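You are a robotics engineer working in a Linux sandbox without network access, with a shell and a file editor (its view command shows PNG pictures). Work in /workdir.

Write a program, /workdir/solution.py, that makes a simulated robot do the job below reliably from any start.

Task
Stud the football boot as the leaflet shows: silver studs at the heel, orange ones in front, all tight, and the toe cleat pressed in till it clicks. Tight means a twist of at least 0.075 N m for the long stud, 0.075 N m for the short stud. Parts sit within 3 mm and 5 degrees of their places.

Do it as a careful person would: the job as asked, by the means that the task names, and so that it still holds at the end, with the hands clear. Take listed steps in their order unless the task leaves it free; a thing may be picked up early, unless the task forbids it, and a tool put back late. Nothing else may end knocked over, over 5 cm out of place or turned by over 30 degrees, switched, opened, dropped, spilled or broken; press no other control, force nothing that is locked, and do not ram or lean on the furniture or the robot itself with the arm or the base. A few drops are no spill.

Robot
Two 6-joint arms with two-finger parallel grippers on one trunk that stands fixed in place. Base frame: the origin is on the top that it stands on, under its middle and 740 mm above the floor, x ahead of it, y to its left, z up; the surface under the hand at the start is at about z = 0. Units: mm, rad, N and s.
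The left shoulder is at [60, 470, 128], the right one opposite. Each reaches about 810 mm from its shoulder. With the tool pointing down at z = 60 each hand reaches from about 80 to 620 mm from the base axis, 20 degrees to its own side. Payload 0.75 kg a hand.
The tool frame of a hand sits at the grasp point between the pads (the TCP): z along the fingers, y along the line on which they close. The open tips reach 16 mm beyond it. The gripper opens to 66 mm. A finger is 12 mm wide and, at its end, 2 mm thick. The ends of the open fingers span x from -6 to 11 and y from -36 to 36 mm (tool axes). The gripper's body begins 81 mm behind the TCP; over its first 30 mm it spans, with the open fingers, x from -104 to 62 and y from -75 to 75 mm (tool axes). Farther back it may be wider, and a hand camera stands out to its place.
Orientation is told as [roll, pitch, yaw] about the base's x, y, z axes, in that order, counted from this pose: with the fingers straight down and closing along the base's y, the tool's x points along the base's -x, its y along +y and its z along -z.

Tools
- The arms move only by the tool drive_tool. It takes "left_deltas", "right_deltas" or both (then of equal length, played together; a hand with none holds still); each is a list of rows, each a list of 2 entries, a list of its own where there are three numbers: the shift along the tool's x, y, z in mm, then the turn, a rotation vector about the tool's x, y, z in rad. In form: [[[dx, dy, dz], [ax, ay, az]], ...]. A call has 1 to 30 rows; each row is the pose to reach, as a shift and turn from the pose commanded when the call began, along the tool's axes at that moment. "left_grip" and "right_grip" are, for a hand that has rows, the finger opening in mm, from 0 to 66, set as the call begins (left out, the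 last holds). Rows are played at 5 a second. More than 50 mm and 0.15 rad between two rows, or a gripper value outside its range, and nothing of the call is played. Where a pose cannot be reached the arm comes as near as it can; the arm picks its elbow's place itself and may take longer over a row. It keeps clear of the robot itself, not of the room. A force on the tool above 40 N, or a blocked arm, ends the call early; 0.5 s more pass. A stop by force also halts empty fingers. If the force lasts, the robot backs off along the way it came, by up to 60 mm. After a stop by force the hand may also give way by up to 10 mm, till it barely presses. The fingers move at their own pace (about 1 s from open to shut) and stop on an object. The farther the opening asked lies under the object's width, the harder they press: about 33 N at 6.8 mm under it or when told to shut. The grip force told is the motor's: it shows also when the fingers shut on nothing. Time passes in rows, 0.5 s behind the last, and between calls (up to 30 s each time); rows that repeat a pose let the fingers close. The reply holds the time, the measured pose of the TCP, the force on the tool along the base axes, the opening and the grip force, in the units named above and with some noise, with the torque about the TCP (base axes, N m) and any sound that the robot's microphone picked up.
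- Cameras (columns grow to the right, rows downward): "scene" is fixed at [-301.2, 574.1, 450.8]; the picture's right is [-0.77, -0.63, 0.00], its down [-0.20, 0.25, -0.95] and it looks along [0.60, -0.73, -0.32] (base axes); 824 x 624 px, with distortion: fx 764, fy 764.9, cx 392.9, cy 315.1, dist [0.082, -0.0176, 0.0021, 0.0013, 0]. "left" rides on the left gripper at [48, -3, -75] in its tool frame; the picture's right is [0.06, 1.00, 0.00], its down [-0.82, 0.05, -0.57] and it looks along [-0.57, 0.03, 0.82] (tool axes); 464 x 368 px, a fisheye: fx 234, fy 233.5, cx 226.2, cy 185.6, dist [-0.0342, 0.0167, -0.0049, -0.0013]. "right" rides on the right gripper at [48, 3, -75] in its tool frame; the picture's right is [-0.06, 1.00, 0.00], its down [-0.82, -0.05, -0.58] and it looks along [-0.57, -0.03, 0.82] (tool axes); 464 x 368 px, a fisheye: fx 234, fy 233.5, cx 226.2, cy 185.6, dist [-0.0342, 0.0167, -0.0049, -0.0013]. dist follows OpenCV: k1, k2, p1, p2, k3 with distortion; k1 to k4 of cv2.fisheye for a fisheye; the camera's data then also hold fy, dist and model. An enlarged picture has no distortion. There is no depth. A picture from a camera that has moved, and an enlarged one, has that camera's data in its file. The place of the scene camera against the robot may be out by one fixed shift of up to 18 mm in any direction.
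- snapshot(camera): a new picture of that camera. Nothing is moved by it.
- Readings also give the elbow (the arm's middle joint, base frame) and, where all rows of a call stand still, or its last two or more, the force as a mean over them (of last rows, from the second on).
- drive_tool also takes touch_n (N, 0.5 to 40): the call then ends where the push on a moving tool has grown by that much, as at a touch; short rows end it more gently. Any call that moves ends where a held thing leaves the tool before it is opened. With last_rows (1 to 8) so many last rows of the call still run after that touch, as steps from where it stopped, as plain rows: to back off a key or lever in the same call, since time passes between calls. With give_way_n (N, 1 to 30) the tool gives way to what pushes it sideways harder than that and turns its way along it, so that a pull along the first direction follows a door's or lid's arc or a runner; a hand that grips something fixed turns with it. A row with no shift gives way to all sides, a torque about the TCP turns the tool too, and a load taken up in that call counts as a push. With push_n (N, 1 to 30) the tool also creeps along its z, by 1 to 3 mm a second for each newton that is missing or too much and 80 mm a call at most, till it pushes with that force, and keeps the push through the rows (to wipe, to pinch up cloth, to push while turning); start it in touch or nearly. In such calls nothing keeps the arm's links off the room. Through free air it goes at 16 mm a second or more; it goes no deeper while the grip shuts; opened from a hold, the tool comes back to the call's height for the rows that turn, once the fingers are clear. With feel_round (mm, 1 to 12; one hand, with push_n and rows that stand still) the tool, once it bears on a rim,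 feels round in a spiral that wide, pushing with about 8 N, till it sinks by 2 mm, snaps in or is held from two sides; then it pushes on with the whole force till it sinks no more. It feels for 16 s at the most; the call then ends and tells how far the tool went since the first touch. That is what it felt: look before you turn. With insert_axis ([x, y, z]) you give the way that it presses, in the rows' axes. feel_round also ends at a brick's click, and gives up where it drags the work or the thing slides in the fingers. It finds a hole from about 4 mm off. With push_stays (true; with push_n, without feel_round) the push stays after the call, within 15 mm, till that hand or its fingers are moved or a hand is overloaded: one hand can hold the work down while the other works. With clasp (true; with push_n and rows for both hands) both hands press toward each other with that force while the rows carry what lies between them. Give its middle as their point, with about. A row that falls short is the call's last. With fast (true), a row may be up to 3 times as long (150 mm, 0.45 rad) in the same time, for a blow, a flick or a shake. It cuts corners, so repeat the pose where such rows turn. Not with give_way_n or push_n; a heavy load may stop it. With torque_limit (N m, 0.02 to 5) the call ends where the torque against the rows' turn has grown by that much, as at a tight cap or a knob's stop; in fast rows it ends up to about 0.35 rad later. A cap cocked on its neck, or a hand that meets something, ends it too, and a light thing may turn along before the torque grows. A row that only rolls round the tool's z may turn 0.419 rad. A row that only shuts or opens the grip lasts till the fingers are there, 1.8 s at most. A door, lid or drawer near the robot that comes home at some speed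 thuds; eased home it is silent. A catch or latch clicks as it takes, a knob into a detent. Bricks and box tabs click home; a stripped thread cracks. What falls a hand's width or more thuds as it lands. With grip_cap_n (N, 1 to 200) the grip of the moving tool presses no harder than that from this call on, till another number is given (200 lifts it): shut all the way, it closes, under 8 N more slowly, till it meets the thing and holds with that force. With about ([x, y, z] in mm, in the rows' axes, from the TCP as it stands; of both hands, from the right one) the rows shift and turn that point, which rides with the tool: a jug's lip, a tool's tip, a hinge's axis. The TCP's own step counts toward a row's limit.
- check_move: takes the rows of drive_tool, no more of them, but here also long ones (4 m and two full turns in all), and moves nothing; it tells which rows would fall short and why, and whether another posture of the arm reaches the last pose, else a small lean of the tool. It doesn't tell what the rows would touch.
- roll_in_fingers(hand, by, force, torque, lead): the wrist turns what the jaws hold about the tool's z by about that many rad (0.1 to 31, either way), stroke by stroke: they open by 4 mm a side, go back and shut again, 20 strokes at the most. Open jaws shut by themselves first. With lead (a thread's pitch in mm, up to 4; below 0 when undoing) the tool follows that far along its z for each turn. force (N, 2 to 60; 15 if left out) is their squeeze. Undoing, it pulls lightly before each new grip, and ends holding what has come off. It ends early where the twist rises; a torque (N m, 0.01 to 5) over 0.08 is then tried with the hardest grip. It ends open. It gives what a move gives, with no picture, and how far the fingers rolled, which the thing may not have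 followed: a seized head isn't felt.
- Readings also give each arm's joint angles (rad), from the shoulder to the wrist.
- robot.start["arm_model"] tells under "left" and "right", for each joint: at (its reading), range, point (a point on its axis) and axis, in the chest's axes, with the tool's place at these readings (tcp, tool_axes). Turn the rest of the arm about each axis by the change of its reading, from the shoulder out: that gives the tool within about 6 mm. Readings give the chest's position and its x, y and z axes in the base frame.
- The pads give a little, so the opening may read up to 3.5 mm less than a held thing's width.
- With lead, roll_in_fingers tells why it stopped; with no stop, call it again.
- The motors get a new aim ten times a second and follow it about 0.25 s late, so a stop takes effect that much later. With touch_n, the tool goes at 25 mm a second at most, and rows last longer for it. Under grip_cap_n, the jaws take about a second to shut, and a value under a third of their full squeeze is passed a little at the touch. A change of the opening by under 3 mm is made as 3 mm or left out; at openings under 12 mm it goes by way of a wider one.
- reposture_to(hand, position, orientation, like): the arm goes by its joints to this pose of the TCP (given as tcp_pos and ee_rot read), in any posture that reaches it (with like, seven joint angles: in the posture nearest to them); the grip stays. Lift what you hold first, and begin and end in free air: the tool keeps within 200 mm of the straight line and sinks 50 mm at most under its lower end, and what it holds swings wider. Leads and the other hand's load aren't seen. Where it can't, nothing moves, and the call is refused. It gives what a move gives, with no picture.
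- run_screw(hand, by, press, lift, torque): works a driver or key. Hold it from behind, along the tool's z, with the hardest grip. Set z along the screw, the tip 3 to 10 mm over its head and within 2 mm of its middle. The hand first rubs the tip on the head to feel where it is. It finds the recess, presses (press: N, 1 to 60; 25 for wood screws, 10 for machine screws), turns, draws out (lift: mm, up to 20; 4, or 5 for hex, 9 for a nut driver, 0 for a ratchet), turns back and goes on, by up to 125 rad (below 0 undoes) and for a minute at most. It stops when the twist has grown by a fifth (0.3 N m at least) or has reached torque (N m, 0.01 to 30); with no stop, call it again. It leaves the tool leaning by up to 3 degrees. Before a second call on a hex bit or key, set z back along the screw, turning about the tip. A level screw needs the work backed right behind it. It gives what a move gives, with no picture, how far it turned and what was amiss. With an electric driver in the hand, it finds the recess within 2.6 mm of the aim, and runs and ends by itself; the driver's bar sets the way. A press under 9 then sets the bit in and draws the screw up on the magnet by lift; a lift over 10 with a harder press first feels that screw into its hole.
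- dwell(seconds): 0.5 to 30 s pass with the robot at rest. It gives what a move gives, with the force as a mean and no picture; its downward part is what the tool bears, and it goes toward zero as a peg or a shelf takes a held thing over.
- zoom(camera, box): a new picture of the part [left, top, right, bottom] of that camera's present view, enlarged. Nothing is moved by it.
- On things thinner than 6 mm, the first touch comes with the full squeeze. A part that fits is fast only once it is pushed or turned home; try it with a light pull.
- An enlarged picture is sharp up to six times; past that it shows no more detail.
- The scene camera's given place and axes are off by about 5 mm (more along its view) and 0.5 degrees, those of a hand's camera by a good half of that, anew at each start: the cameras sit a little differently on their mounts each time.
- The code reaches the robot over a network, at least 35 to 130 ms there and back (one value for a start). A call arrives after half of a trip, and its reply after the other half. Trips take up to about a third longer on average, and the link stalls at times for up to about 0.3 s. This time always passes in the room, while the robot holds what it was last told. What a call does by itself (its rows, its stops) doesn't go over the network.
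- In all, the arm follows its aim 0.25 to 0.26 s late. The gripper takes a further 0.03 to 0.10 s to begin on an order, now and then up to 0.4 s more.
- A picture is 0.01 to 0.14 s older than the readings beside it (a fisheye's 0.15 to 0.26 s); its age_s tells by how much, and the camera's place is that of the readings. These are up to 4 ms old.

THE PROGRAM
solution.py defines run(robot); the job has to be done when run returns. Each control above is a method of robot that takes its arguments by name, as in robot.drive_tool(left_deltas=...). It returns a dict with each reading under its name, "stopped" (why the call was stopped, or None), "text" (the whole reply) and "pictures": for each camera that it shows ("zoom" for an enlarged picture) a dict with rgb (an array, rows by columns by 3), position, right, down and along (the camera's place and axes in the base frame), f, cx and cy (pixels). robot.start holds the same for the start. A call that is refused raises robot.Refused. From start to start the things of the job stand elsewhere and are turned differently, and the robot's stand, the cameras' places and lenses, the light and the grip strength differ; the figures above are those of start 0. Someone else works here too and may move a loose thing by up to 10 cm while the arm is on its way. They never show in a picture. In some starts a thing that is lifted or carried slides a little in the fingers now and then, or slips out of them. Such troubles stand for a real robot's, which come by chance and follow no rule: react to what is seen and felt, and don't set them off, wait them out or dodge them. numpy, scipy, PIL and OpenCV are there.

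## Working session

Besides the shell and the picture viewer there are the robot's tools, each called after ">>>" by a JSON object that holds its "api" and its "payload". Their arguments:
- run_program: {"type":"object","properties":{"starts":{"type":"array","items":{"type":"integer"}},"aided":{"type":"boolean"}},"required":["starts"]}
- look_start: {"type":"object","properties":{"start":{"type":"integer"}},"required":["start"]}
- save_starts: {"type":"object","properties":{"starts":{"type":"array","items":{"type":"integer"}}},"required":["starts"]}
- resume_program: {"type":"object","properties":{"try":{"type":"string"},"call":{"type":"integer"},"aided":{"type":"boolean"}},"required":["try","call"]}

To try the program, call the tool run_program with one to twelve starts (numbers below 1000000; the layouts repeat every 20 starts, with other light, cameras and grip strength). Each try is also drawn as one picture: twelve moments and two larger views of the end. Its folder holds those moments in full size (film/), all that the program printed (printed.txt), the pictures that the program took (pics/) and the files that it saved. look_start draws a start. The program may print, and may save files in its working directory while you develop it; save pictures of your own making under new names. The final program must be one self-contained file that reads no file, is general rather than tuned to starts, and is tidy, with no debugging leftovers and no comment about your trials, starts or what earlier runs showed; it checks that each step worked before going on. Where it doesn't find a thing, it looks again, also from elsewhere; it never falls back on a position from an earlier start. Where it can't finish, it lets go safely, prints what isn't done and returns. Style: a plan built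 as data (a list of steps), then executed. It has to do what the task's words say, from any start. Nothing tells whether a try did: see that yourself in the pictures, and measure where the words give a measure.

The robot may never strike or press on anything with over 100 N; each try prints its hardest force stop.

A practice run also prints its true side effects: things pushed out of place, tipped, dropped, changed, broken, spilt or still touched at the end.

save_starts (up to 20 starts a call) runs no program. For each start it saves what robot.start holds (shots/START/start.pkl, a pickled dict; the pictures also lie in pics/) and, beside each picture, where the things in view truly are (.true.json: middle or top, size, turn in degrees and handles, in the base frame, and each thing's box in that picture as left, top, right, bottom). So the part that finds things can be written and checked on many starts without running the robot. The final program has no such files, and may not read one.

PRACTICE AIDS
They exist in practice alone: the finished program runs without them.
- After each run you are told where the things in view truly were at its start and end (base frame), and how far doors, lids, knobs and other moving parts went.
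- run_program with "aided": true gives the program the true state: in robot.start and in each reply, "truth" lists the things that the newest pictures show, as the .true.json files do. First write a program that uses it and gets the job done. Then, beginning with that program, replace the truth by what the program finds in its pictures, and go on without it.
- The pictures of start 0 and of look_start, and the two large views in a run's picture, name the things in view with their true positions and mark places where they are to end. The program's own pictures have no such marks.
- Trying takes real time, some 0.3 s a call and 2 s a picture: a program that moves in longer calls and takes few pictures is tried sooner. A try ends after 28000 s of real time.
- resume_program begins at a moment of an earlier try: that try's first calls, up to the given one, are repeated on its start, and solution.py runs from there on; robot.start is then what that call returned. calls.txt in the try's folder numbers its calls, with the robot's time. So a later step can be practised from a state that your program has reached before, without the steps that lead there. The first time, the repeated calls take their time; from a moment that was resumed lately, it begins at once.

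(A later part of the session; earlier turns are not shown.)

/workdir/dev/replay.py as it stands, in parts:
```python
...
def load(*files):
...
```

View /workdir/pics/m.png

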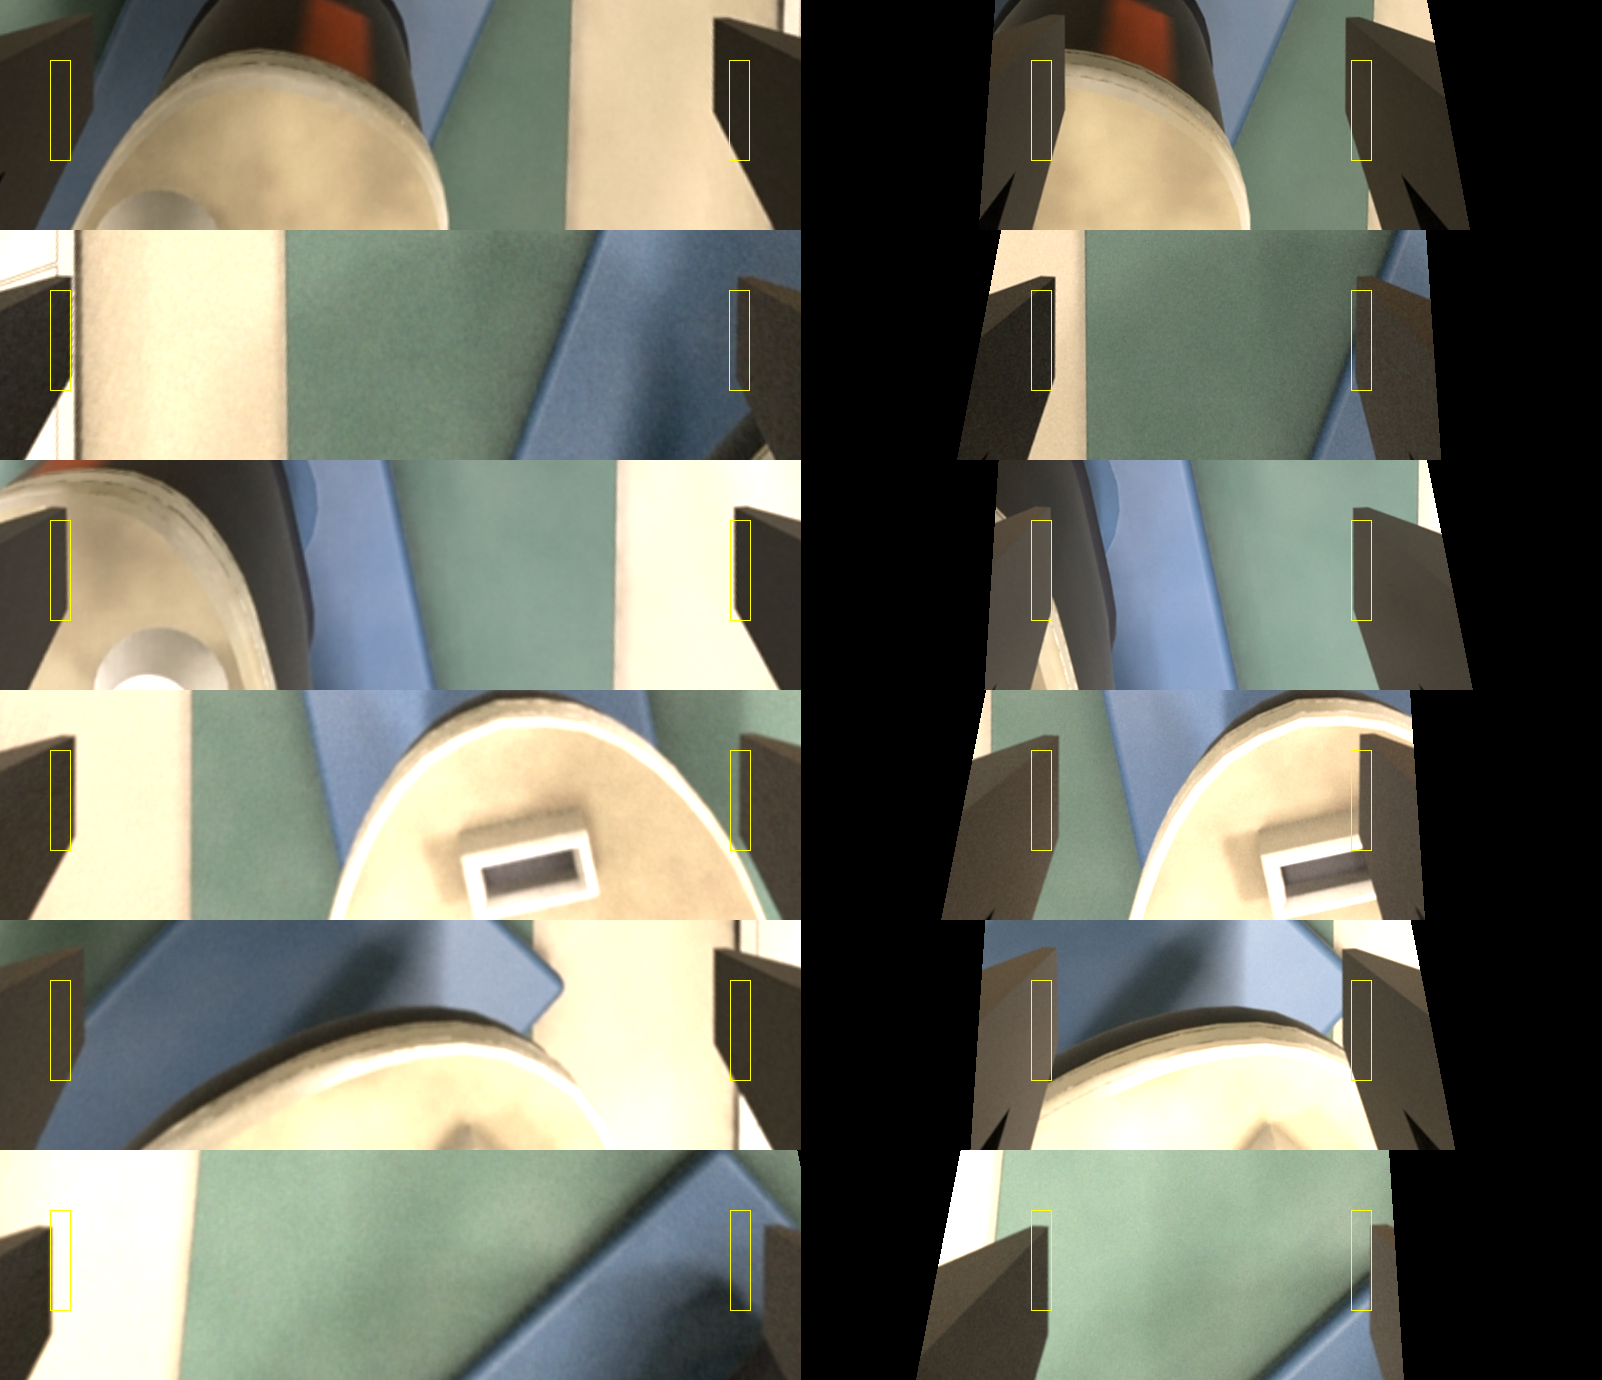

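```bash
cd /workdir && ls . dev runs && wc -l dev/*.py && cat dev/core.py
```

```text
.:
dev
pics
runs
shots
solution.py
start0

dev:
a1.py
a2.py
a3.py
a4.py
a5.py
a6.py
a7.py
base.py
cam.py
core.py
core2.py
det.py
e1.py
e2.py
e3.py
e4.py
harness.py
kin.py
mont.py
replay.py

runs:
002_start1
004_start9
005_start9
006_start1
006_start3
007_start7
008_start16
008_start3
008_start4
   19 dev/a1.py
   16 dev/a2.py
   40 dev/a3.py
   20 dev/a4.py
   24 dev/a5.py
   21 dev/a6.py
   36 dev/a7.py
   35 dev/base.py
   29 dev/cam.py
  285 dev/core.py
  306 dev/core2.py
   30 dev/det.py
   13 dev/e1.py
   34 dev/e2.py
   24 dev/e3.py
   29 dev/e4.py
   23 dev/harness.py
   33 dev/kin.py
   16 dev/mont.py
   37 dev/replay.py
 1070 total
from itertools import combinations, permutations
from typing import NamedTuple

import cv2
import numpy as np
from scipy.linalg import block_diag
from scipy.spatial import ConvexHull
from scipy.spatial.transform import Rotation

# ----------------------------------------------------------------- geometry

DOWN = np.diag([-1.0, 1.0, -1.0, 1.0])


def shift(x=0.0, y=0.0, z=0.0):
    T = np.eye(4)
    T[:3, 3] = x, y, z
    return T


def turn(x=0.0, y=0.0, z=0.0):
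    T = np.eye(4)
    T[:3, :3] = cv2.Rodrigues(np.array([x, y, z], float))[0]
    return T


def pose_of(step):
    return shift(*step[:3]) @ turn(*step[3:])


def step_of(T):
    return np.r_[T[:3, 3], Rotation.from_matrix(T[:3, :3]).as_rotvec()]


def inverse(T):
    return np.linalg.inv(T)


def apply(T, points):
    return np.asarray(points, float) @ T[:3, :3].T + T[:3, 3]


def frame(axes, origin):
    u, _, vt = np.linalg.svd(np.array(axes, float).T)
    T = shift(*origin)
    T[:3, :3] = u @ vt
    return T


def unit(v):
    return v / np.linalg.norm(v, axis=-1, keepdims=True)


def wrap(angle, period=2 * np.pi):
    return (angle + period / 2) % period - period / 2


def heading(T):
    return np.arctan2(T[1, 0], T[0, 0])


def circle(radius, z, count=36):
    a = np.arange(count) * 2 * np.pi / count
    return np.c_[radius * np.cos(a), radius * np.sin(a), np.full(count, z)]


def rectangle(half_x, half_y, z):
    return np.array([[half_x, half_y, z], [-half_x, half_y, z], [-half_x, -half_y, z], [half_x, -half_y, z]], float)


def cone_of_sight(solid, eye):
    """The convex outline of a solid as seen from the eye, and the flattening that was used for it."""
    along = unit(unit(solid - eye).mean(0))
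    right = unit(np.cross(along, [0.31, 0.93, 0.2]))
    axes = np.array([right, np.cross(along, right), along])

    def flatten(points):
        d = (points - eye) @ axes.T
        return d[:, :2] / np.maximum(d[:, 2:], 1e-3)
    return ConvexHull(flatten(solid)), flatten


def covered(points, solid, eye, margin=0.01):
    """Which points lie within the solid's outline as seen from the eye (margin in rad)."""
    hull, flatten = cone_of_sight(solid, eye)
    return (flatten(points) @ hull.equations[:, :2].T + hull.equations[:, 2]).max(1) < margin


class Edges:
    """Points on a model's edges, each with its tangent and the colour change expected across it.

    Seen from the camera the inside lies to the left of the tangent. A colour of zero accepts any change.
    """

    def __init__(self, points=(), tangents=(), colours=(), tags=()):
        self.points, self.tangents, self.colours = (np.reshape(a, (-1, 3)) for a in (points, tangents, colours))
        self.tags = np.array(tags, int)

    @staticmethod
    def along(corners, colour=(0, 0, 0), spacing=1.0, tag=0, closed=True):
        corners = np.asarray(corners, float)
        path = np.vstack([corners, corners[:1]]) if closed else corners
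        sides = np.diff(path, axis=0)
        ends = np.r_[0, np.cumsum(np.linalg.norm(sides, axis=1))]
        count = max(1, int(round(ends[-1] / spacing)))
        at = (np.arange(count) + 0.5) * ends[-1] / count
        i = np.searchsorted(ends, at) - 1
        tangents = unit(sides[i])
        return Edges(path[i] + tangents * (at - ends[i])[:, None], tangents, [colour] * count, [tag] * count)

    @staticmethod
    def outline(solid, eye, colour=(0, 0, 0), spacing=1.0, tag=0):
        return Edges.along(solid[cone_of_sight(solid, eye)[0].vertices[::-1]], colour, spacing, tag)

    def __add__(self, other):
        return Edges(*(np.concatenate([getattr(self, k), getattr(other, k)])
                       for k in ("points", "tangents", "colours", "tags")))

    def __len__(self):
        return len(self.tags)

    def only(self, keep):
        return Edges(self.points[keep], self.tangents[keep], self.colours[keep], self.tags[keep])

    def moved(self, T):
        return Edges(apply(T, self.points), self.tangents @ T[:3, :3].T, self.colours, self.tags)

    def unhidden(self, solids, eye, margin=0.01):
        keep = np.ones(len(self), bool)
        for solid in solids:
            keep &= ~covered(self.points, solid, eye, margin)
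        return self.only(keep)


# ----------------------------------------------------------------- pictures

class Picture:
    def __init__(self, data):
        self.rgb = np.asarray(data["rgb"], np.float32)
        self.focal = np.array([data["f"], data.get("fy", data["f"])], float)
        self.centre = np.array([data["cx"], data["cy"]], float)
        self.fisheye = np.array(data["dist"], float) if data.get("model") == "fisheye" else None
        self.read_pose = frame([data["right"], data["down"], data["along"]], data["position"])

    def pixels(self, points):
        xy, z = points[..., :2], points[..., 2:]
        if self.fisheye is None:
            return xy / np.maximum(z, 1e-3) * self.focal + self.centre
        r = np.linalg.norm(xy, axis=-1, keepdims=True) + 1e-9
        angle = np.minimum(np.arctan2(r, z), 1.4)
        return xy / r * angle * np.polyval([*self.fisheye[::-1], 1], angle ** 2) * self.focal + self.centre

    def inside(self, uv, border=3):
        size = np.array(self.rgb.shape[1::-1])
        ok = ((uv >= border) & (uv <= size - 1 - border)).all(-1)
        if self.fisheye is not None:
            ok &= np.linalg.norm(uv - self.centre, axis=-1) < 0.49 * size[0] - border
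        return ok

    def sample(self, uv):
        uv = uv.astype(np.float32)
        return cv2.remap(self.rgb, uv[..., 0], uv[..., 1], cv2.INTER_LINEAR)

    def top_view(self, T, centre, half, pitch):
        """The picture laid out on the level plane through centre, and the place of each of its cells."""
        steps = np.arange(-half, half + pitch / 2, pitch)
        grid = np.stack(np.broadcast_arrays(steps[None, :], steps[:, None], 0.0), -1) + centre
        uv = self.pixels(apply(T, grid))
        return self.sample(uv) * self.inside(uv)[..., None], grid

    def trace(self, edges, T, reach):
        """Search across each model edge for the picture's edge: its place, normal and strength."""
        uv = self.pixels(apply(T, edges.points))
        tangent = unit(self.pixels(apply(T, edges.points + 0.1 * edges.tangents)) - uv + 1e-12)
        normal = np.c_[-tangent[:, 1], tangent[:, 0]]
        offsets = np.arange(-reach - 3, reach + 3.01, 0.5)
        line = uv[:, None] + normal[:, None] * offsets[None, :, None]
        profile = sum(self.sample(line + k * tangent[:, None]) for k in (-1, 0, 1)) / 3
        slope = 2 * np.gradient(cv2.GaussianBlur(profile, (9, 1), 1.6), axis=1)
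        response = np.where(edges.colours.any(1)[:, None], np.einsum("nsc,nc->ns", slope, edges.colours),
                            np.sqrt((slope ** 2).mean(2)))
        peak = (response >= np.roll(response, 1, 1)) & (response > np.roll(response, -1, 1)) & (response > 0)
        merit = np.where(peak & (np.abs(offsets) <= reach), response * np.exp(-(offsets / reach) ** 2), 0)
        best, rows = np.clip(merit.argmax(1), 1, len(offsets) - 2), np.arange(len(uv))
        a, b, c = (response[rows, best + k] for k in (-1, 0, 1))
        found = offsets[best] + 0.5 * np.clip(0.5 * (a - c) / np.minimum(a - 2 * b + c, -1e-6), -0.5, 0.5)
        strength = np.where((merit.max(1) > 0) & self.inside(uv), b, 0)
        return uv + normal * found[:, None], normal, strength

    def settle(self, points, found, normal, trust, T, spread, step, tolerances, tags=None, bloom=0.7):
        """The step of the pose T that brings model points onto lines of the picture, its covariance, the misses.

        Light and blur move an edge, so all lines of one tag may lie off by a common amount (about bloom px).
        """
        groups = np.zeros((len(points), 0)) if tags is None else tags[:, None] == np.unique(tags)
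        prior = block_diag(np.linalg.inv(spread), np.eye(groups.shape[1]) * 10 / bloom ** 2)
        x = np.r_[step, np.zeros(groups.shape[1])]

        def misses(s):
            return ((self.pixels(apply(T @ pose_of(s), points)) - found) * normal).sum(1) + groups @ x[6:]
        for tolerance in tolerances:
            miss = misses(x[:6])
            J = np.column_stack([(misses(x[:6] + d) - miss) / d.sum() for d in np.diag([1e-2] * 3 + [1e-4] * 3)]
                                + [groups])
            weight = trust / (1 + (miss / tolerance) ** 2) ** 2
            information = prior + J.T @ (J * weight[:, None])
            x = x - np.linalg.solve(information, prior @ x + J.T @ (weight * miss))
        return x[:6], np.linalg.inv(information)[:6, :6], misses(x[:6])

    def fit(self, model, T, spread, reaches, step=np.zeros(6), noise=1.0, bloom=0.7):
        """Fit the pose T @ pose_of(step) to the edges that model(pose) lists; spread is the step's prior."""
        result = Fit(step, spread, Edges(), np.zeros(0, bool))
        for reach in reaches:
            pose = T @ pose_of(result.step)
            edges = model(pose)
            edges = edges.only(self.inside(self.pixels(apply(pose, edges.points))))
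            if len(edges) < 6:
                return Fit(step, spread, Edges(), np.zeros(0, bool))
            found, normal, strength = self.trace(edges, pose, reach)
            trust = np.clip(strength / 4 - 0.25, 0, 1) / noise ** 2
            *solution, miss = self.settle(edges.points, found, normal, trust, T, spread, result.step,
                                          reach * np.array([1.5, 0.7, 0.4]), edges.tags, bloom)
            result = Fit(*solution, edges, (np.abs(miss) < noise) & (strength > 2))
        return result


class Fit(NamedTuple):
    step: np.ndarray
    spread: np.ndarray
    edges: Edges
    met: np.ndarray

    def share(self, tag=None):
        """The part of the edges in view (of one tag) that the picture shows where the model has them."""
        chosen = self.met if tag is None else self.met[self.edges.tags == tag]
        return chosen.sum() / max(len(chosen), 12)


# ----------------------------------------------------------------- arms

JOINTS = [0, 1, 3, 4, 5, 6]


class Kinematics:
    def __init__(self, start, side):
        model = start["arm_model"][side]
        chest = frame(start["chest axes"], start["chest position"])
        self.zero = np.array(model["at"])[JOINTS]
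        self.limits = np.array(model["range"])[JOINTS]
        self.points = apply(chest, model["point"])[JOINTS]
        self.axes = unit(np.array(model["axis"])[JOINTS] @ chest[:3, :3].T)
        self.home = chest @ frame(model["tool_axes"], model["tcp"])

    def chain(self, q):
        """The tool's pose and each joint's point and axis."""
        T, points, axes = np.eye(4), [], []
        for point, axis, angle in zip(self.points, self.axes, q - self.zero):
            points.append(apply(T, point))
            axes.append(T[:3, :3] @ axis)
            link = turn(*(axis * angle))
            link[:3, 3] = point - link[:3, :3] @ point
            T = T @ link
        return T @ self.home, np.array(points), np.array(axes)

    def forward(self, q):
        return self.chain(q)[0]

    def twists(self, q, T):
        """How the hand moves for each joint, as steps in the frame T."""
        _, points, axes = self.chain(q)
        R = T[:3, :3]
        return np.vstack([(np.cross(axes, T[:3, 3] - points) @ R).T, (axes @ R).T])

    def solve(self, goal, seed):
        """Joint angles near the seed that reach the goal, or None."""
        q = np.array(seed, float)
        for _ in range(40):
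            T = self.forward(q)
            error = step_of(inverse(T) @ goal)
            if np.abs(error[:3]).max() < 1e-3 and np.abs(error[3:]).max() < 1e-5:
                return q
            dq = np.linalg.lstsq(self.twists(q, T), error, rcond=None)[0]
            q += dq * min(1.0, 0.5 / np.abs(dq).max())
            q[2] = max(q[2], 0.05)
        return None
```

```bash
cd /workdir && cat dev/core2.py dev/harness.py dev/e4.py
```

```text
def spread_of(*sigmas):
    return np.diag(np.square(sigmas))


def eye_of(T):
    return inverse(T)[:3, 3]


# ----------------------------------------------------------------- things

SOCKETS = np.array([[-97.0, 20.3, 0], [-97.0, -20.3, 0], [17.4, 30, 0], [17.4, -30, 0], [65.4, 27.1, 0], [65.4, -32.9, 0]])
SOLE_HEIGHT = 160.0
RING = 4.6


class Boot:
    name, bloom = "boot", 3.0

    def __init__(self):
        self.pose = shift(260, 0, SOLE_HEIGHT)
        self.filled = {}

    def edges(self, eye, fine):
        edges = Edges()
        for i, place in enumerate(SOCKETS):
            if i not in self.filled:
                edges += Edges.along(circle(RING, 0) + place, (0, 0, 1), 1.2, tag=i)
        return edges

    def marks(self, picture, T, half):
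        pitch = 1.0
        view, grid = picture.top_view(T, np.zeros(3), half, pitch)
        dy, dx = np.mgrid[-9:10, -9:10] * pitch
        radius, angle = np.hypot(dx, dy), np.arctan2(dy, dx)

        def mean(image, mask):
            return cv2.filter2D(image, -1, (mask / mask.sum()).astype(np.float32))
        blue = view[..., 2]
        core = mean(blue, radius < 3.5)
        rim = np.min([mean(blue, (radius > 5.6) & (radius < 7.8) & (np.cos(angle - a) > 0.87))
                      for a in np.arange(8) * np.pi / 4], 0)
        score = (rim - core) / (rim + core + 30)
        peaks = (score == cv2.dilate(score, np.ones((15, 15)))) & (score > 0.33)
        return grid[peaks][np.argsort(-score[peaks])[:12]]

    def locate(self, picture, T, spread, lost):
        marks = self.marks(picture, T, 330 if lost else 150)
        free = SOCKETS[[i for i in range(6) if i not in self.filled]]
        seen, model = marks[:, 0] + 1j * marks[:, 1], free[:, 0] + 1j * free[:, 1]
        guesses = [(1, s - m) for s in seen for m in model]
        for (s0, s1) in permutations(seen, 2):
            for (m0, m1) in combinations(model, 2):
                k = (s1 - s0) / (m1 - m0)
                if 0.82 < abs(k) < 1.2:
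                    guesses.append((k, s0 - k * m0))
        best, pairs = 0.0, None
        for k, t in guesses:
            if not lost and (abs(t) > 30 or abs(np.angle(k)) > 0.2):
                continue
            apart = np.abs((k * model + t)[:, None] - seen)
            near = apart.min(1)
            merit = np.clip(1 - (near / 9) ** 2, 0, None).sum() - abs(t) / 2000 - abs(np.angle(k)) / 20
            if merit > best:
                best, pairs = merit, (free[near < 8], marks[apart.argmin(1)[near < 8]], k, t)
        if pairs is None or best < (3.3 if lost else 0.5):
            return None
        points, marks, k, t = pairs
        found = picture.pixels(apply(T, marks))
        start = np.array([t.real, t.imag, 0, 0, 0, np.angle(k)])
        return start, np.repeat(points, 2, 0), np.repeat(found, 2, 0), np.tile(np.eye(2), (len(points), 1))


BLOCK_TOP = 20.0
BLOCKS = {"left": (np.array([0.0, 215.0, 0.0]), 60.0, 25.0), "right": (np.array([-10.0, -232.5, 0.0]), 80.0, 47.5)}


class Kit:
    name, bloom = "kit", 0.7

    def __init__(self):
        self.pose = shift(270, 0, 0)
        self.side = "left"

    def edges(self, eye, fine):
        middle, half_x, half_y = BLOCKS[self.side]
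        edges = Edges.along(rectangle(half_x, half_y, BLOCK_TOP) + middle, (-1, 0, 0), 3.0)
        if fine:
            mat = Edges.along(rectangle(120, 300, 6), (1, 0, 0), 6.0, tag=1)
            turned_away = np.cross(mat.tangents, eye - mat.points)[:, 2] > 0
            edges += mat.only(turned_away & (np.linalg.norm(mat.points - middle, axis=1) < 200))
        return edges

    def locate(self, picture, T, spread, lost):
        middle, half_x, half_y = BLOCKS[self.side]
        pitch = 2.0
        view, grid = picture.top_view(T, middle + [0, 0, BLOCK_TOP], 300 if lost else 150, pitch)
        warmth = np.clip((view[..., 0] - view[..., 1]) / (view.sum(2) + 60) / 0.06, -1, 1)
        dy, dx = np.mgrid[-52:53, -52:53] * pitch
        best = (0.0,)
        for angle in np.radians(np.arange(-40, 41, 4) if lost else np.arange(-8, 9, 4)):
            along, across = dx * np.cos(angle) + dy * np.sin(angle), dy * np.cos(angle) - dx * np.sin(angle)
            out = np.maximum(np.abs(along) - half_x, np.abs(across) - half_y)
            wood, mat = (out < 0) & (out > -14), (out > 0) & (out < 14)
            score = cv2.filter2D(warmth, -1, (wood / wood.sum() - mat / mat.sum()).astype(np.float32) / 2,
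                                 borderType=cv2.BORDER_CONSTANT)
            best = max(best, (score.max(), angle, score.argmax()))
        if best[0] < (0.5 if lost else 0.3):
            return None
        move = shift(*grid.reshape(-1, 3)[best[2]] - [0, 0, BLOCK_TOP]) @ turn(0, 0, best[1]) @ shift(*-middle)
        points = rectangle(half_x, half_y, BLOCK_TOP) + middle
        found = picture.pixels(apply(T @ move, points))
        return step_of(move), np.repeat(points, 2, 0), np.repeat(found, 2, 0), np.tile(np.eye(2), (4, 1))


# ----------------------------------------------------------------- hands

TIP = np.array([0.0, 0.0, 16.0])
PLAY = np.array([2.0, 15.0, 8.0, 3.5, 5.0, 2.5]) * 1e-3


def finger_solids(gap):
    return [np.array([[x, side * (gap / 2 + y), z] for z, xs, ys in
                      ((16, (-3, 8), (-0.5, 2)), (-45, (-27, 27), (2, 22)), (-67, (-21, 21), (3, 22)))
                      for x in xs for y in ys], float) for side in (1, -1)]


class Hand:
    def __init__(self, robot, side):
        self.robot, self.side = robot, side
        self.arm = Kinematics(robot.start, side)
        self.bias = np.zeros(12)
        self.note(robot.start)
        self.last_seen = self.q
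        self.mount = inverse(self.arm.forward(self.q)) @ Picture(robot.start["pictures"][side]).read_pose
        self.lens = Picture(robot.start["pictures"][side])

    def note(self, reply):
        read = shift(*reply[self.side + "_tcp_pos"])
        read[:3, :3] = Rotation.from_euler("xyz", reply[self.side + "_ee_rot"]).as_matrix()
        joints = np.array(reply[self.side + "_joint angles"])[JOINTS]
        q = self.arm.solve(read @ DOWN, joints)
        self.q = q if q is not None and np.abs(q - joints).max() < 0.02 else joints
        self.gap = reply[self.side + "_finger_gap"]
        self.reply = reply
        return reply

    @property
    def offset(self):
        return self.bias[:6] + self.bias[6:]

    @property
    def pose(self):
        return self.arm.forward(self.q + self.offset)

    def joints_for(self, pose, seed=None):
        q = self.arm.solve(pose, (self.q if seed is None else seed) + self.offset)
        return None if q is None else q - self.offset

    def aim_for(self, pose):
        """Joint readings for a pose, in the arm's usual posture."""
        toward = pose[:3, 3] - 200 * pose[:3, 2] - self.arm.points[1]
        home = self.arm.home[:3, 3] - self.arm.points[1]
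        swing = wrap(np.arctan2(toward[1], toward[0]) - np.arctan2(home[1], home[0]))
        seed = self.arm.zero.copy()
        seed[0] += swing * self.arm.axes[0, 2]
        seed[1:5] = 0.2, 1.3, 0.0, 1.6
        T, _, axes = self.arm.chain(seed)
        seed[5] += Rotation.from_matrix(pose[:3, :3] @ T[:3, :3].T).as_rotvec() @ axes[5]
        q = self.joints_for(pose, seed)
        if q is None:
            return None
        q[5] = wrap(q[5])
        return q

    def drive(self, aims, grip=None, **options):
        """Play joint aims as rows, in as many calls as they need."""
        poses = [self.arm.forward(self.q)]
        for q in aims:
            start = poses[-1]
            step = step_of(inverse(start) @ self.arm.forward(q))
            parts = int(max(np.linalg.norm(step[:3]) / 48, np.linalg.norm(step[3:]) / 0.145)) + 1
            poses += [start @ pose_of(step * (k + 1) / parts) for k in range(parts)]
        if grip is not None:
            options[self.side + "_grip"] = float(grip)
        while len(poses) > 1:
            steps = [step_of(inverse(poses[0]) @ T) for T in poses[1:21]]
            options[self.side + "_deltas"] = [[s[:3].tolist(), s[3:].tolist()] for s in steps]
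            reply = self.note(self.robot.drive_tool(**options))
            if reply["stopped"]:
                break
            poses = poses[20:]
        return reply

    def follow(self, path, rest=True, **options):
        """Go along joint readings. Each joint is led by its play, which is taken back at the end."""
        aims, last, lead = [], self.q, np.zeros(6)
        for q in path:
            moving = np.abs(q - last) > 6e-4
            lead = np.where(moving, np.sign(q - last) * PLAY, lead)
            last = np.where(moving, q, last)
            aims.append(q + lead)
        return self.drive(aims + ([aims[-1], path[-1]] if rest else []), **options)

    def line(self, goal, stride=25.0):
        start = self.pose
        step = step_of(inverse(start) @ goal)
        count = int(max(np.linalg.norm(step[:3]) / stride, np.linalg.norm(step[3:]) / 0.1)) + 1
        path = [self.q]
        for k in range(1, count + 1):
            path.append(self.joints_for(start @ pose_of(step * k / count), path[-1]))
        return path[1:]

    def swing(self, q, **options):
        far = np.linalg.norm(self.arm.forward(q)[:3, 3] - self.arm.forward(self.q)[:3, 3])
        count = int(max(far / 28, np.abs(q - self.q).max() / 0.11)) + 1
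        return self.follow(list(np.linspace(self.q, q, count + 1)[1:]), **options)

    def move(self, goal, within=None, stride=25.0, **options):
        reply = self.follow(self.line(goal, stride), **options)
        for _ in range(4 if within else 0):
            if reply["stopped"] or np.linalg.norm(self.pose[:3, 3] - goal[:3, 3]) < within:
                break
            reply = self.follow(self.line(goal))
        return reply

    def picture(self, around=None, size=50):
        if around is None:
            return Picture(self.robot.snapshot(camera=self.side)["pictures"][self.side])
        u, v = self.lens.pixels(apply(inverse(self.mount), around))
        box = [int(u - size), int(max(v - size, 0)), int(u + size), int(max(v - size, 0) + 2 * size)]
        return Picture(self.robot.zoom(camera=self.side, box=box)["pictures"]["zoom"])


class World:
    """A Kalman filter over each arm's joint offsets (lasting and passing) and the poses of boot and kit."""

    PARTS = {"left": slice(0, 12), "right": slice(12, 24), "boot": slice(24, 30), "kit": slice(30, 36)}
    PASSING = np.array([0.004, 0.008, 0.008, 0.008, 0.008, 0.008])

    def __init__(self, robot):
        self.hands = {side: Hand(robot, side) for side in ("left", "right")}
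        self.boot, self.kit = Boot(), Kit()
        arm = [0.015, 0.025, 0.025, 0.04, 0.04, 0.04, *self.PASSING]
        self.spread = spread_of(*arm, *arm, 200, 200, 2, 0.02, 0.02, 3, 200, 200, 0.3, 0.002, 0.002, 1)

    def loosen(self, thing, *sigmas):
        part = self.PARTS[thing.name]
        self.spread[part, part] += spread_of(*sigmas)

    def age(self, hand):
        travel = np.abs(hand.q - hand.last_seen) @ [1, 1, 1, 0.5, 0.5, 0.15]
        keep = np.exp(-travel / 0.8 - 0.01)
        part = self.PARTS[hand.side]
        passing = slice(part.start + 6, part.stop)
        hand.bias[6:] *= keep
        self.spread[passing] *= keep
        self.spread[:, passing] *= keep
        self.spread[passing, passing] += spread_of(*self.PASSING) * (1 - keep ** 2)
        hand.last_seen = hand.q

    def predict(self, hand, thing):
        H = np.zeros((6, 36))
        H[:, self.PARTS[thing.name]] = np.eye(6)
        H[:, self.PARTS[hand.side]] = np.tile(-hand.arm.twists(hand.q + hand.offset, thing.pose), 2)
        return inverse(hand.pose @ hand.mount) @ thing.pose, H

    def absorb(self, hand, thing, fit):
        T, H = self.predict(hand, thing)
        seen = T @ pose_of(fit.step)
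        S = H @ self.spread @ H.T
        gain = self.spread @ H.T @ np.linalg.inv(S)
        self.spread -= gain @ (S - fit.spread) @ gain.T
        for _ in range(3):
            change = gain @ step_of(inverse(self.predict(hand, thing)[0]) @ seen)
            for each in self.hands.values():
                each.bias += change[self.PARTS[each.side]]
            for each in (self.boot, self.kit):
                each.pose = each.pose @ pose_of(change[self.PARTS[each.name]])

    def observe(self, hand, thing, picture, lost=False, held=()):
        self.age(hand)
        T, H = self.predict(hand, thing)
        match = thing.locate(picture, T, None, lost)
        if match is None:
            return None
        step, *lines = match
        before = thing.pose, self.spread.copy()
        if lost:
            thing.pose, step = thing.pose @ pose_of(step), np.zeros(6)
            self.loosen(thing, 30, 30, 1, 0.005, 0.005, 0.2)
            T, H = self.predict(hand, thing)
        S = H @ self.spread @ H.T
        step = picture.settle(*lines, 0.3, T, S, step, (50, 20, 10))[0]
        solids = [apply(inverse(hand.mount), s) for s in [*finger_solids(hand.gap), *held]]

        def model(pose, fine):
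            return thing.edges(eye_of(pose), fine).unhidden([apply(inverse(pose), s) for s in solids], eye_of(pose))
        fit = picture.fit(lambda pose: model(pose, False), T, S, (9, 5) if thing is self.kit else (4,), step, bloom=thing.bloom)
        fit = picture.fit(lambda pose: model(pose, True), T, S, (4, 2.5, 2), fit.step, 0.8, thing.bloom)
        if fit.share() < 0.5:
            thing.pose, self.spread = before
            return None
        self.absorb(hand, thing, fit)
        return fit

import pickle, traceback
np.set_printoptions(precision=2, suppress=True, linewidth=200)
class Rec:
    def __init__(s, robot):
        s.robot = robot; s.start = robot.start; s.Refused = robot.Refused; s.log = [("start", {}, robot.start)]; s.extra = []
    def __getattr__(s, name):
        f = getattr(s.robot, name)
        def g(**kw):
            r = f(**kw); s.log.append((name, kw, r)); return r
        return g
    def save(s): pickle.dump((s.log, s.extra), open("log.pkl", "wb"))
def words(r):
    keep = [l for l in r["text"].split("\n") if not l.startswith(("left_", "right_", "chest", "time_s", "left joints", "right joints", "truth"))]
    return " | ".join(keep)
def show(h, tag=""):
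    r = h.reply; s = h.side
    print(tag, r["time_s"], r[s+"_tcp_pos"], "F", r[s+"_wrist_force"], "T", r[s+"_wrist_torque"], "gap", r[s+"_finger_gap"], r[s+"_gripper_force"], words(r))
def run(robot):
    rec = Rec(robot)
    try: main(rec)
    except Exception: traceback.print_exc(); print(traceback.format_exc())
    rec.save()
def main(robot):
    w = World(robot)
    tb = [t for t in robot.start["truth"] if "boot" in t["name"]][0]
    for side, sg in (("left", 1), ("right", -1)):
        h = w.hands[side]
        h.swing(h.aim_for(shift(250, sg*300, 300) @ DOWN))
    for side, sg in (("left", 1), ("right", -1)):
        h = w.hands[side]
        w.kit.side = side
        h.swing(h.aim_for(shift(270, sg*210, 260) @ turn(0,0,-sg*1.57) @ shift(40,0,0) @ DOWN))
        f = w.observe(h, w.kit, h.picture(), lost=True)
        print(side, "kit", f and f.share(), step_of(w.kit.pose), np.degrees(h.offset))
        for g in (66, 30):
            h.drive([h.q], grip=g)
            h.picture(np.array([2,0,16.]), 90 if g>50 else 50)
        h.drive([h.q], grip=66)
        c = np.array(tb["centre"])
        w.boot.pose = shift(c[0], c[1], 160) @ turn(0,0,np.radians(tb["yaw"]))
        q = h.aim_for(shift(c[0], c[1]+sg*20, 250) @ turn(0,0,-sg*1.0) @ DOWN)
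        for roll in (0, 1.0, 2.0, 2.9, -2.9, -2, -1, 0):
            q[5] = roll
            if roll == 0: h.swing(q)
            else:
                q = h.q.copy(); q[5] = roll
                h.drive(list(np.linspace(h.q, q, 3+int(abs(roll-h.q[5])/.14))[1:])+[q])
            f = w.observe(h, w.boot, h.picture(), lost=roll==0)
            print(side, "boot", f and round(f.share(),2), step_of(w.boot.pose), np.degrees(h.offset))
            robot.extra.append((side, h.q.copy(), w.predict(h, w.boot)[0], f and f.spread, h.mount))
        h.swing(h.aim_for(shift(250, sg*300, 300) @ DOWN))
```

```bash
cd /workdir && cat dev/replay.py dev/mont.py dev/a7.py; cat shots/0/pics/*scene*.true.json | head -80
```

```text
import pickle, sys, numpy as np, cv2
class Fake:
    class Refused(Exception): pass
    def __init__(s, run):
        s.log, s.extra0 = pickle.load(open(f'/workdir/runs/{run}/log.pkl','rb')); s.start=s.log[0][2]; s.i=0; s.extra=[]
    def __getattr__(s, name):
        def g(**kw):
            s.i+=1
            if s.i>=len(s.log): raise StopIteration
            n,k,r=s.log[s.i]
            if n!=name: raise StopIteration(f'diverged at {s.i}: {n} vs {name}')
            return r
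        return g
def overlay(ns, pic, T, fit, scale=2, label=''):
    im=cv2.resize(pic.rgb.astype(np.uint8),None,fx=scale,fy=scale,interpolation=cv2.INTER_CUBIC)
    if fit is not None and len(fit.edges):
        uv=(pic.pixels(ns['apply'](T@ns['pose_of'](fit.step),fit.edges.points))+.5)*scale-.5
        for p,m in zip(uv,fit.met): cv2.circle(im,(int(p[0]*8),int(p[1]*8)),8,(0,255,0) if m else (255,0,0),-1,cv2.LINE_AA,3)
    cv2.putText(im,label,(5,18),0,.6,(255,255,0),2)
    return im
def sheet(ims,cols,out='/workdir/pics/m.png'):
    h=max(i.shape[0] for i in ims); w=max(i.shape[1] for i in ims)
    W=np.zeros((h*((len(ims)+cols-1)//cols),w*cols,3),np.uint8)
    for k,i in enumerate(ims): W[(k//cols)*h:(k//cols)*h+i.shape[0],(k%cols)*w:(k%cols)*w+i.shape[1]]=i
    cv2.imwrite(out,W[...,::-1])
def load(*files):
    ns={}
    exec(compile(''.join(open('/workdir/'+f).read() for f in files),'all','exec'),ns)
    fits={}
    f0=ns['Picture'].fit
    def fit(self,model,T,*a,**k):
        r=f0(self,model,T,*a,**k); self.last=(T,r); return r
    ns['Picture'].fit=fit
    i0=ns['Picture'].__init__; pics=[]
    def init(self,d): i0(self,d); self.last=(None,None); pics.append(self)
    ns['Picture'].__init__=init
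    return ns,pics
import sys,glob
from PIL import Image, ImageDraw
def mont(fs,cols,w,out='/workdir/pics/m.png'):
    ims=[Image.open(f).convert('RGB') for f in fs]
    ims=[i.resize((w,int(i.height*w/i.width)),Image.LANCZOS) for i in ims]
    h=max(i.height for i in ims)
    W=Image.new('RGB',(w*cols,h*((len(ims)+cols-1)//cols)))
    for k,(i,f) in enumerate(zip(ims,fs)):
        ImageDraw.Draw(i).text((3,3),f.split('/')[-1],fill=(255,255,0)); W.paste(i,((k%cols)*w,(k//cols)*h))
    W.save(out)
if __name__=='__main__':
    run=sys.argv[1]; cols=int(sys.argv[2]); w=int(sys.argv[3])
    fs=[]
    for a in sys.argv[4:]:
        fs+=sorted(glob.glob(f'/workdir/runs/{run}/pics/{int(a):03d}_*.png')) if a.isdigit() else sorted(glob.glob(f'/workdir/runs/{run}/pics/{a}.png'))
    mont(fs,cols,w)
import sys; sys.path.insert(0,'/workdir/dev')
from replay import *
import io,contextlib
ims=[]
for run in sys.argv[1:]:
    ns,pics=load('dev/core.py','dev/core2.py','dev/harness.py','dev/e4.py')
    F=Fake(run)
    b=io.StringIO()
    with contextlib.redirect_stdout(b): ns['main'](F)
    print([l.split()[2][:4] for l in b.getvalue().splitlines()])
    globals().update({k:ns[k] for k in ('inverse','step_of','apply','pose_of','Picture')})
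    zs=[r['pictures']['zoom'] for n,k,r in F.log if n=='zoom']
    gaps=[F.log[i-1][2][k['camera']+'_finger_gap'] for i,(n,k,r) in enumerate(F.log) if n=='zoom']
    for si,side in enumerate(('left','right')):
        E=[e for e in F.extra if e[0]==side][:7]
        M=E[0][4]
        # boot pose in nominal tool frame
        B=[M@e[2] for e in E]
        # find tool point (x,y,16) that stays put in the boot frame; and the direction
        A=[];bb=[]
        for T in B:
            Ti=inverse(T); A.append(np.c_[Ti[:3,:2],-np.eye(3)]); bb.append(-(Ti[:3,2]*16+Ti[:3,3]))
        x,res=np.linalg.lstsq(np.vstack(A),np.concatenate(bb),rcond=None)[:2]
        A2=[];b2=[]
        for T in B:
            Ti=inverse(T); A2.append(np.c_[Ti[:3,:2],-np.eye(3)]); b2.append(-(Ti[:3,2]))
        d=np.linalg.lstsq(np.vstack(A2),np.concatenate(b2),rcond=None)[0]
        print(run,side,'axis at',x[:2],'rms',np.sqrt(res/21),'dir deg',np.degrees(d[:2]),gaps[2*si:2*si+2])
        for k in (0,1):
            p=Picture(zs[2*si+k])
            im,grid=p.top_view(inverse(M),np.array([x[0],x[1],16.]),40,.1)
            im=np.clip(im*1.5,0,255).astype(np.uint8).transpose(1,0,2)[::-1].copy()
            g=gaps[2*si+k]
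            for s in (-1,1): cv2.rectangle(im,(int(400+s*g*5),350),(int(400+s*(g*5+20)),450),(255,255,0),1)
            ims.append(im[290:520])
sheet(ims,2)
{"time_s": 0.0, "things": [{"name": "mounted football boot", "centre": [220.0, 5.0, 85.0], "size": [275.0, 120.0, 157.0], "yaw": -65.0, "tilt": 0, "foot_top_z": [6.0, 163.0], "box": [251, 316, 429, 560]}, {"name": "long stud", "centre": [255.0, 240.0, 25.0], "size": [16.0, 18.0, 24.0], "yaw": -90.0, "tilt": 0, "foot_top_z": [13.0, 37.0], "box": [135, 541, 158, 566]}, {"name": "long stud", "centre": [195.0, 240.0, 25.0], "size": [16.0, 18.0, 24.0], "yaw": -90.0, "tilt": 0, "foot_top_z": [13.0, 37.0], "box": [177, 567, 200, 595]}, {"name": "short stud", "centre": [270.0, -180.0, 23.0], "size": [16.0, 18.0, 20.0], "yaw": -90.0, "tilt": 0, "foot_top_z": [13.0, 33.0], "box": [411, 391, 424, 404]}, {"name": "short stud", "centre": [215.0, -180.0, 23.0], "size": [16.0, 18.0, 20.0], "yaw": -90.0, "tilt": 0, "foot_top_z": [13.0, 33.0], "box": [444, 404, 458, 417]}, {"name": "short stud", "centre": [270.0, -235.0, 23.0], "size": [16.0, 18.0, 20.0], "yaw": -90.0, "tilt": 0, "foot_top_z": [13.0, 33.0], "box": [435, 379, 448, 391]}, {"name": "short stud", "centre": [215.0, -235.0, 23.0], "size": [16.0, 18.0, 20.0], "yaw": -90.0, "tilt": 0, "foot_top_z": [13.0, 33.0], "box": [469, 390, 481, 403]}, {"name": "toe cleat", "centre": [160.0, -207.0, 24.0], "size": [12.0, 25.0, 20.0], "yaw": -90.0, "tilt": 0, "foot_top_z": [15.0, 34.0], "box": [489, 405, 511, 423]}, {"name": "stud kit board", "centre": [225.0, 25.0, 10.0], "size": [600.0, 240.0, 20.0], "yaw": -90.0, "tilt": 0, "foot_top_z": [0.0, 20.0], "box": [12, 376, 543, 646]}, {"name": "stud leaflet", "centre": [520.0, 25.0, 133.0], "size": [420.0, 193.0, 265.0], "yaw": -90.0, "tilt":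 0, "foot_top_z": [0.0, 265.0], "box": [25, 189, 319, 509]}]}
```

View /workdir/start0/pics/000_scene.png

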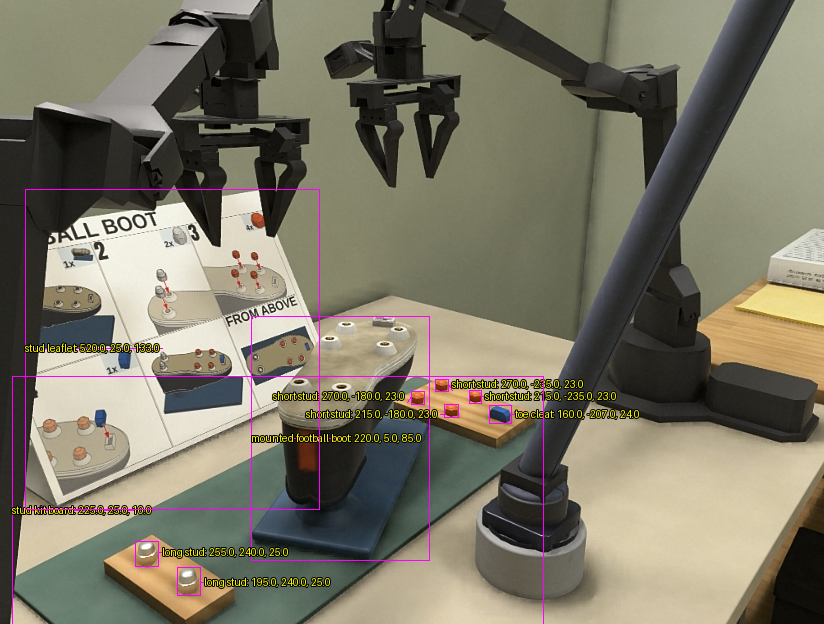

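```bash
cd /workdir && python3 - <<'E'
import json,glob,numpy as np
for s in range(20):
    f=glob.glob(f'shots/{s}/pics/*scene*.true.json')[0]
    T=json.load(open(f))['things']
    b=[t for t in T if 'boot' in t['name']][0]; k=[t for t in T if 'kit' in t['name']][0]
    c=np.array(b['centre'][:2]); y=np.radians(b['yaw']); R=np.array([[np.cos(y),-np.sin(y)],[np.sin(y),np.cos(y)]])
    S=np.array([[-97.0, 20.3], [-97.0, -20.3], [17.4, 30], [17.4, -30], [65.4, 27.1], [65.4, -32.9],[105,-3]])@R.T+c
    dl=np.linalg.norm(S-[60,470],axis=1); dr=np.linalg.norm(S-[60,-470],axis=1)
    print(s,c,b['yaw'],k['centre'][:2],'L',dl.round().astype(int),'R',dr.round().astype(int))
E
```

```text
0 [220.   5.] -65.0 [225.0, 25.0] L [393 399 507 513 555 561 597] R [588 563 510 468 477 432 429]
1 [305. -25.] -90.0 [325.0, -25.0] L [478 457 582 556 623 599 647] R [603 587 508 479 467 435 417]
2 [259.  72.] -95.0 [274.0, 27.0] L [379 353 476 445 515 487 536] R [676 667 569 553 523 506 476]
3 [212.  -1.] -112.0 [225.0, -25.0] L [440 410 528 490 563 528 578] R [589 591 474 479 426 432 389]
4 [223.   3.] -77.0 [225.0, -25.0] L [402 396 516 510 563 557 599] R [594 576 503 470 463 427 413]
5 [194.  45.] 85.0 [221.0, 11.0] L [530 543 419 442 375 402 352] R [433 441 545 555 593 602 636]
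6 [258. -71.] 14.0 [275.0, -25.0] L [554 594 548 608 560 619 599] R [407 372 480 435 509 468 518]
7 [307. -52.] 18.0 [325.0, 25.0] L [553 594 550 610 563 621 603] R [434 402 519 480 553 517 567]
8 [302.   0.] -13.0 [325.0, -25.0] L [455 489 518 563 554 597 604] R [534 493 562 504 574 518 561]
9 [258. -26.] -7.0 [275.0, 75.0] L [476 514 517 569 546 596 594] R [487 447 520 463 534 479 524]Traceback (most recent call last):
  File "<stdin>", line 5, in <module>
IndexError: list index out of range
```

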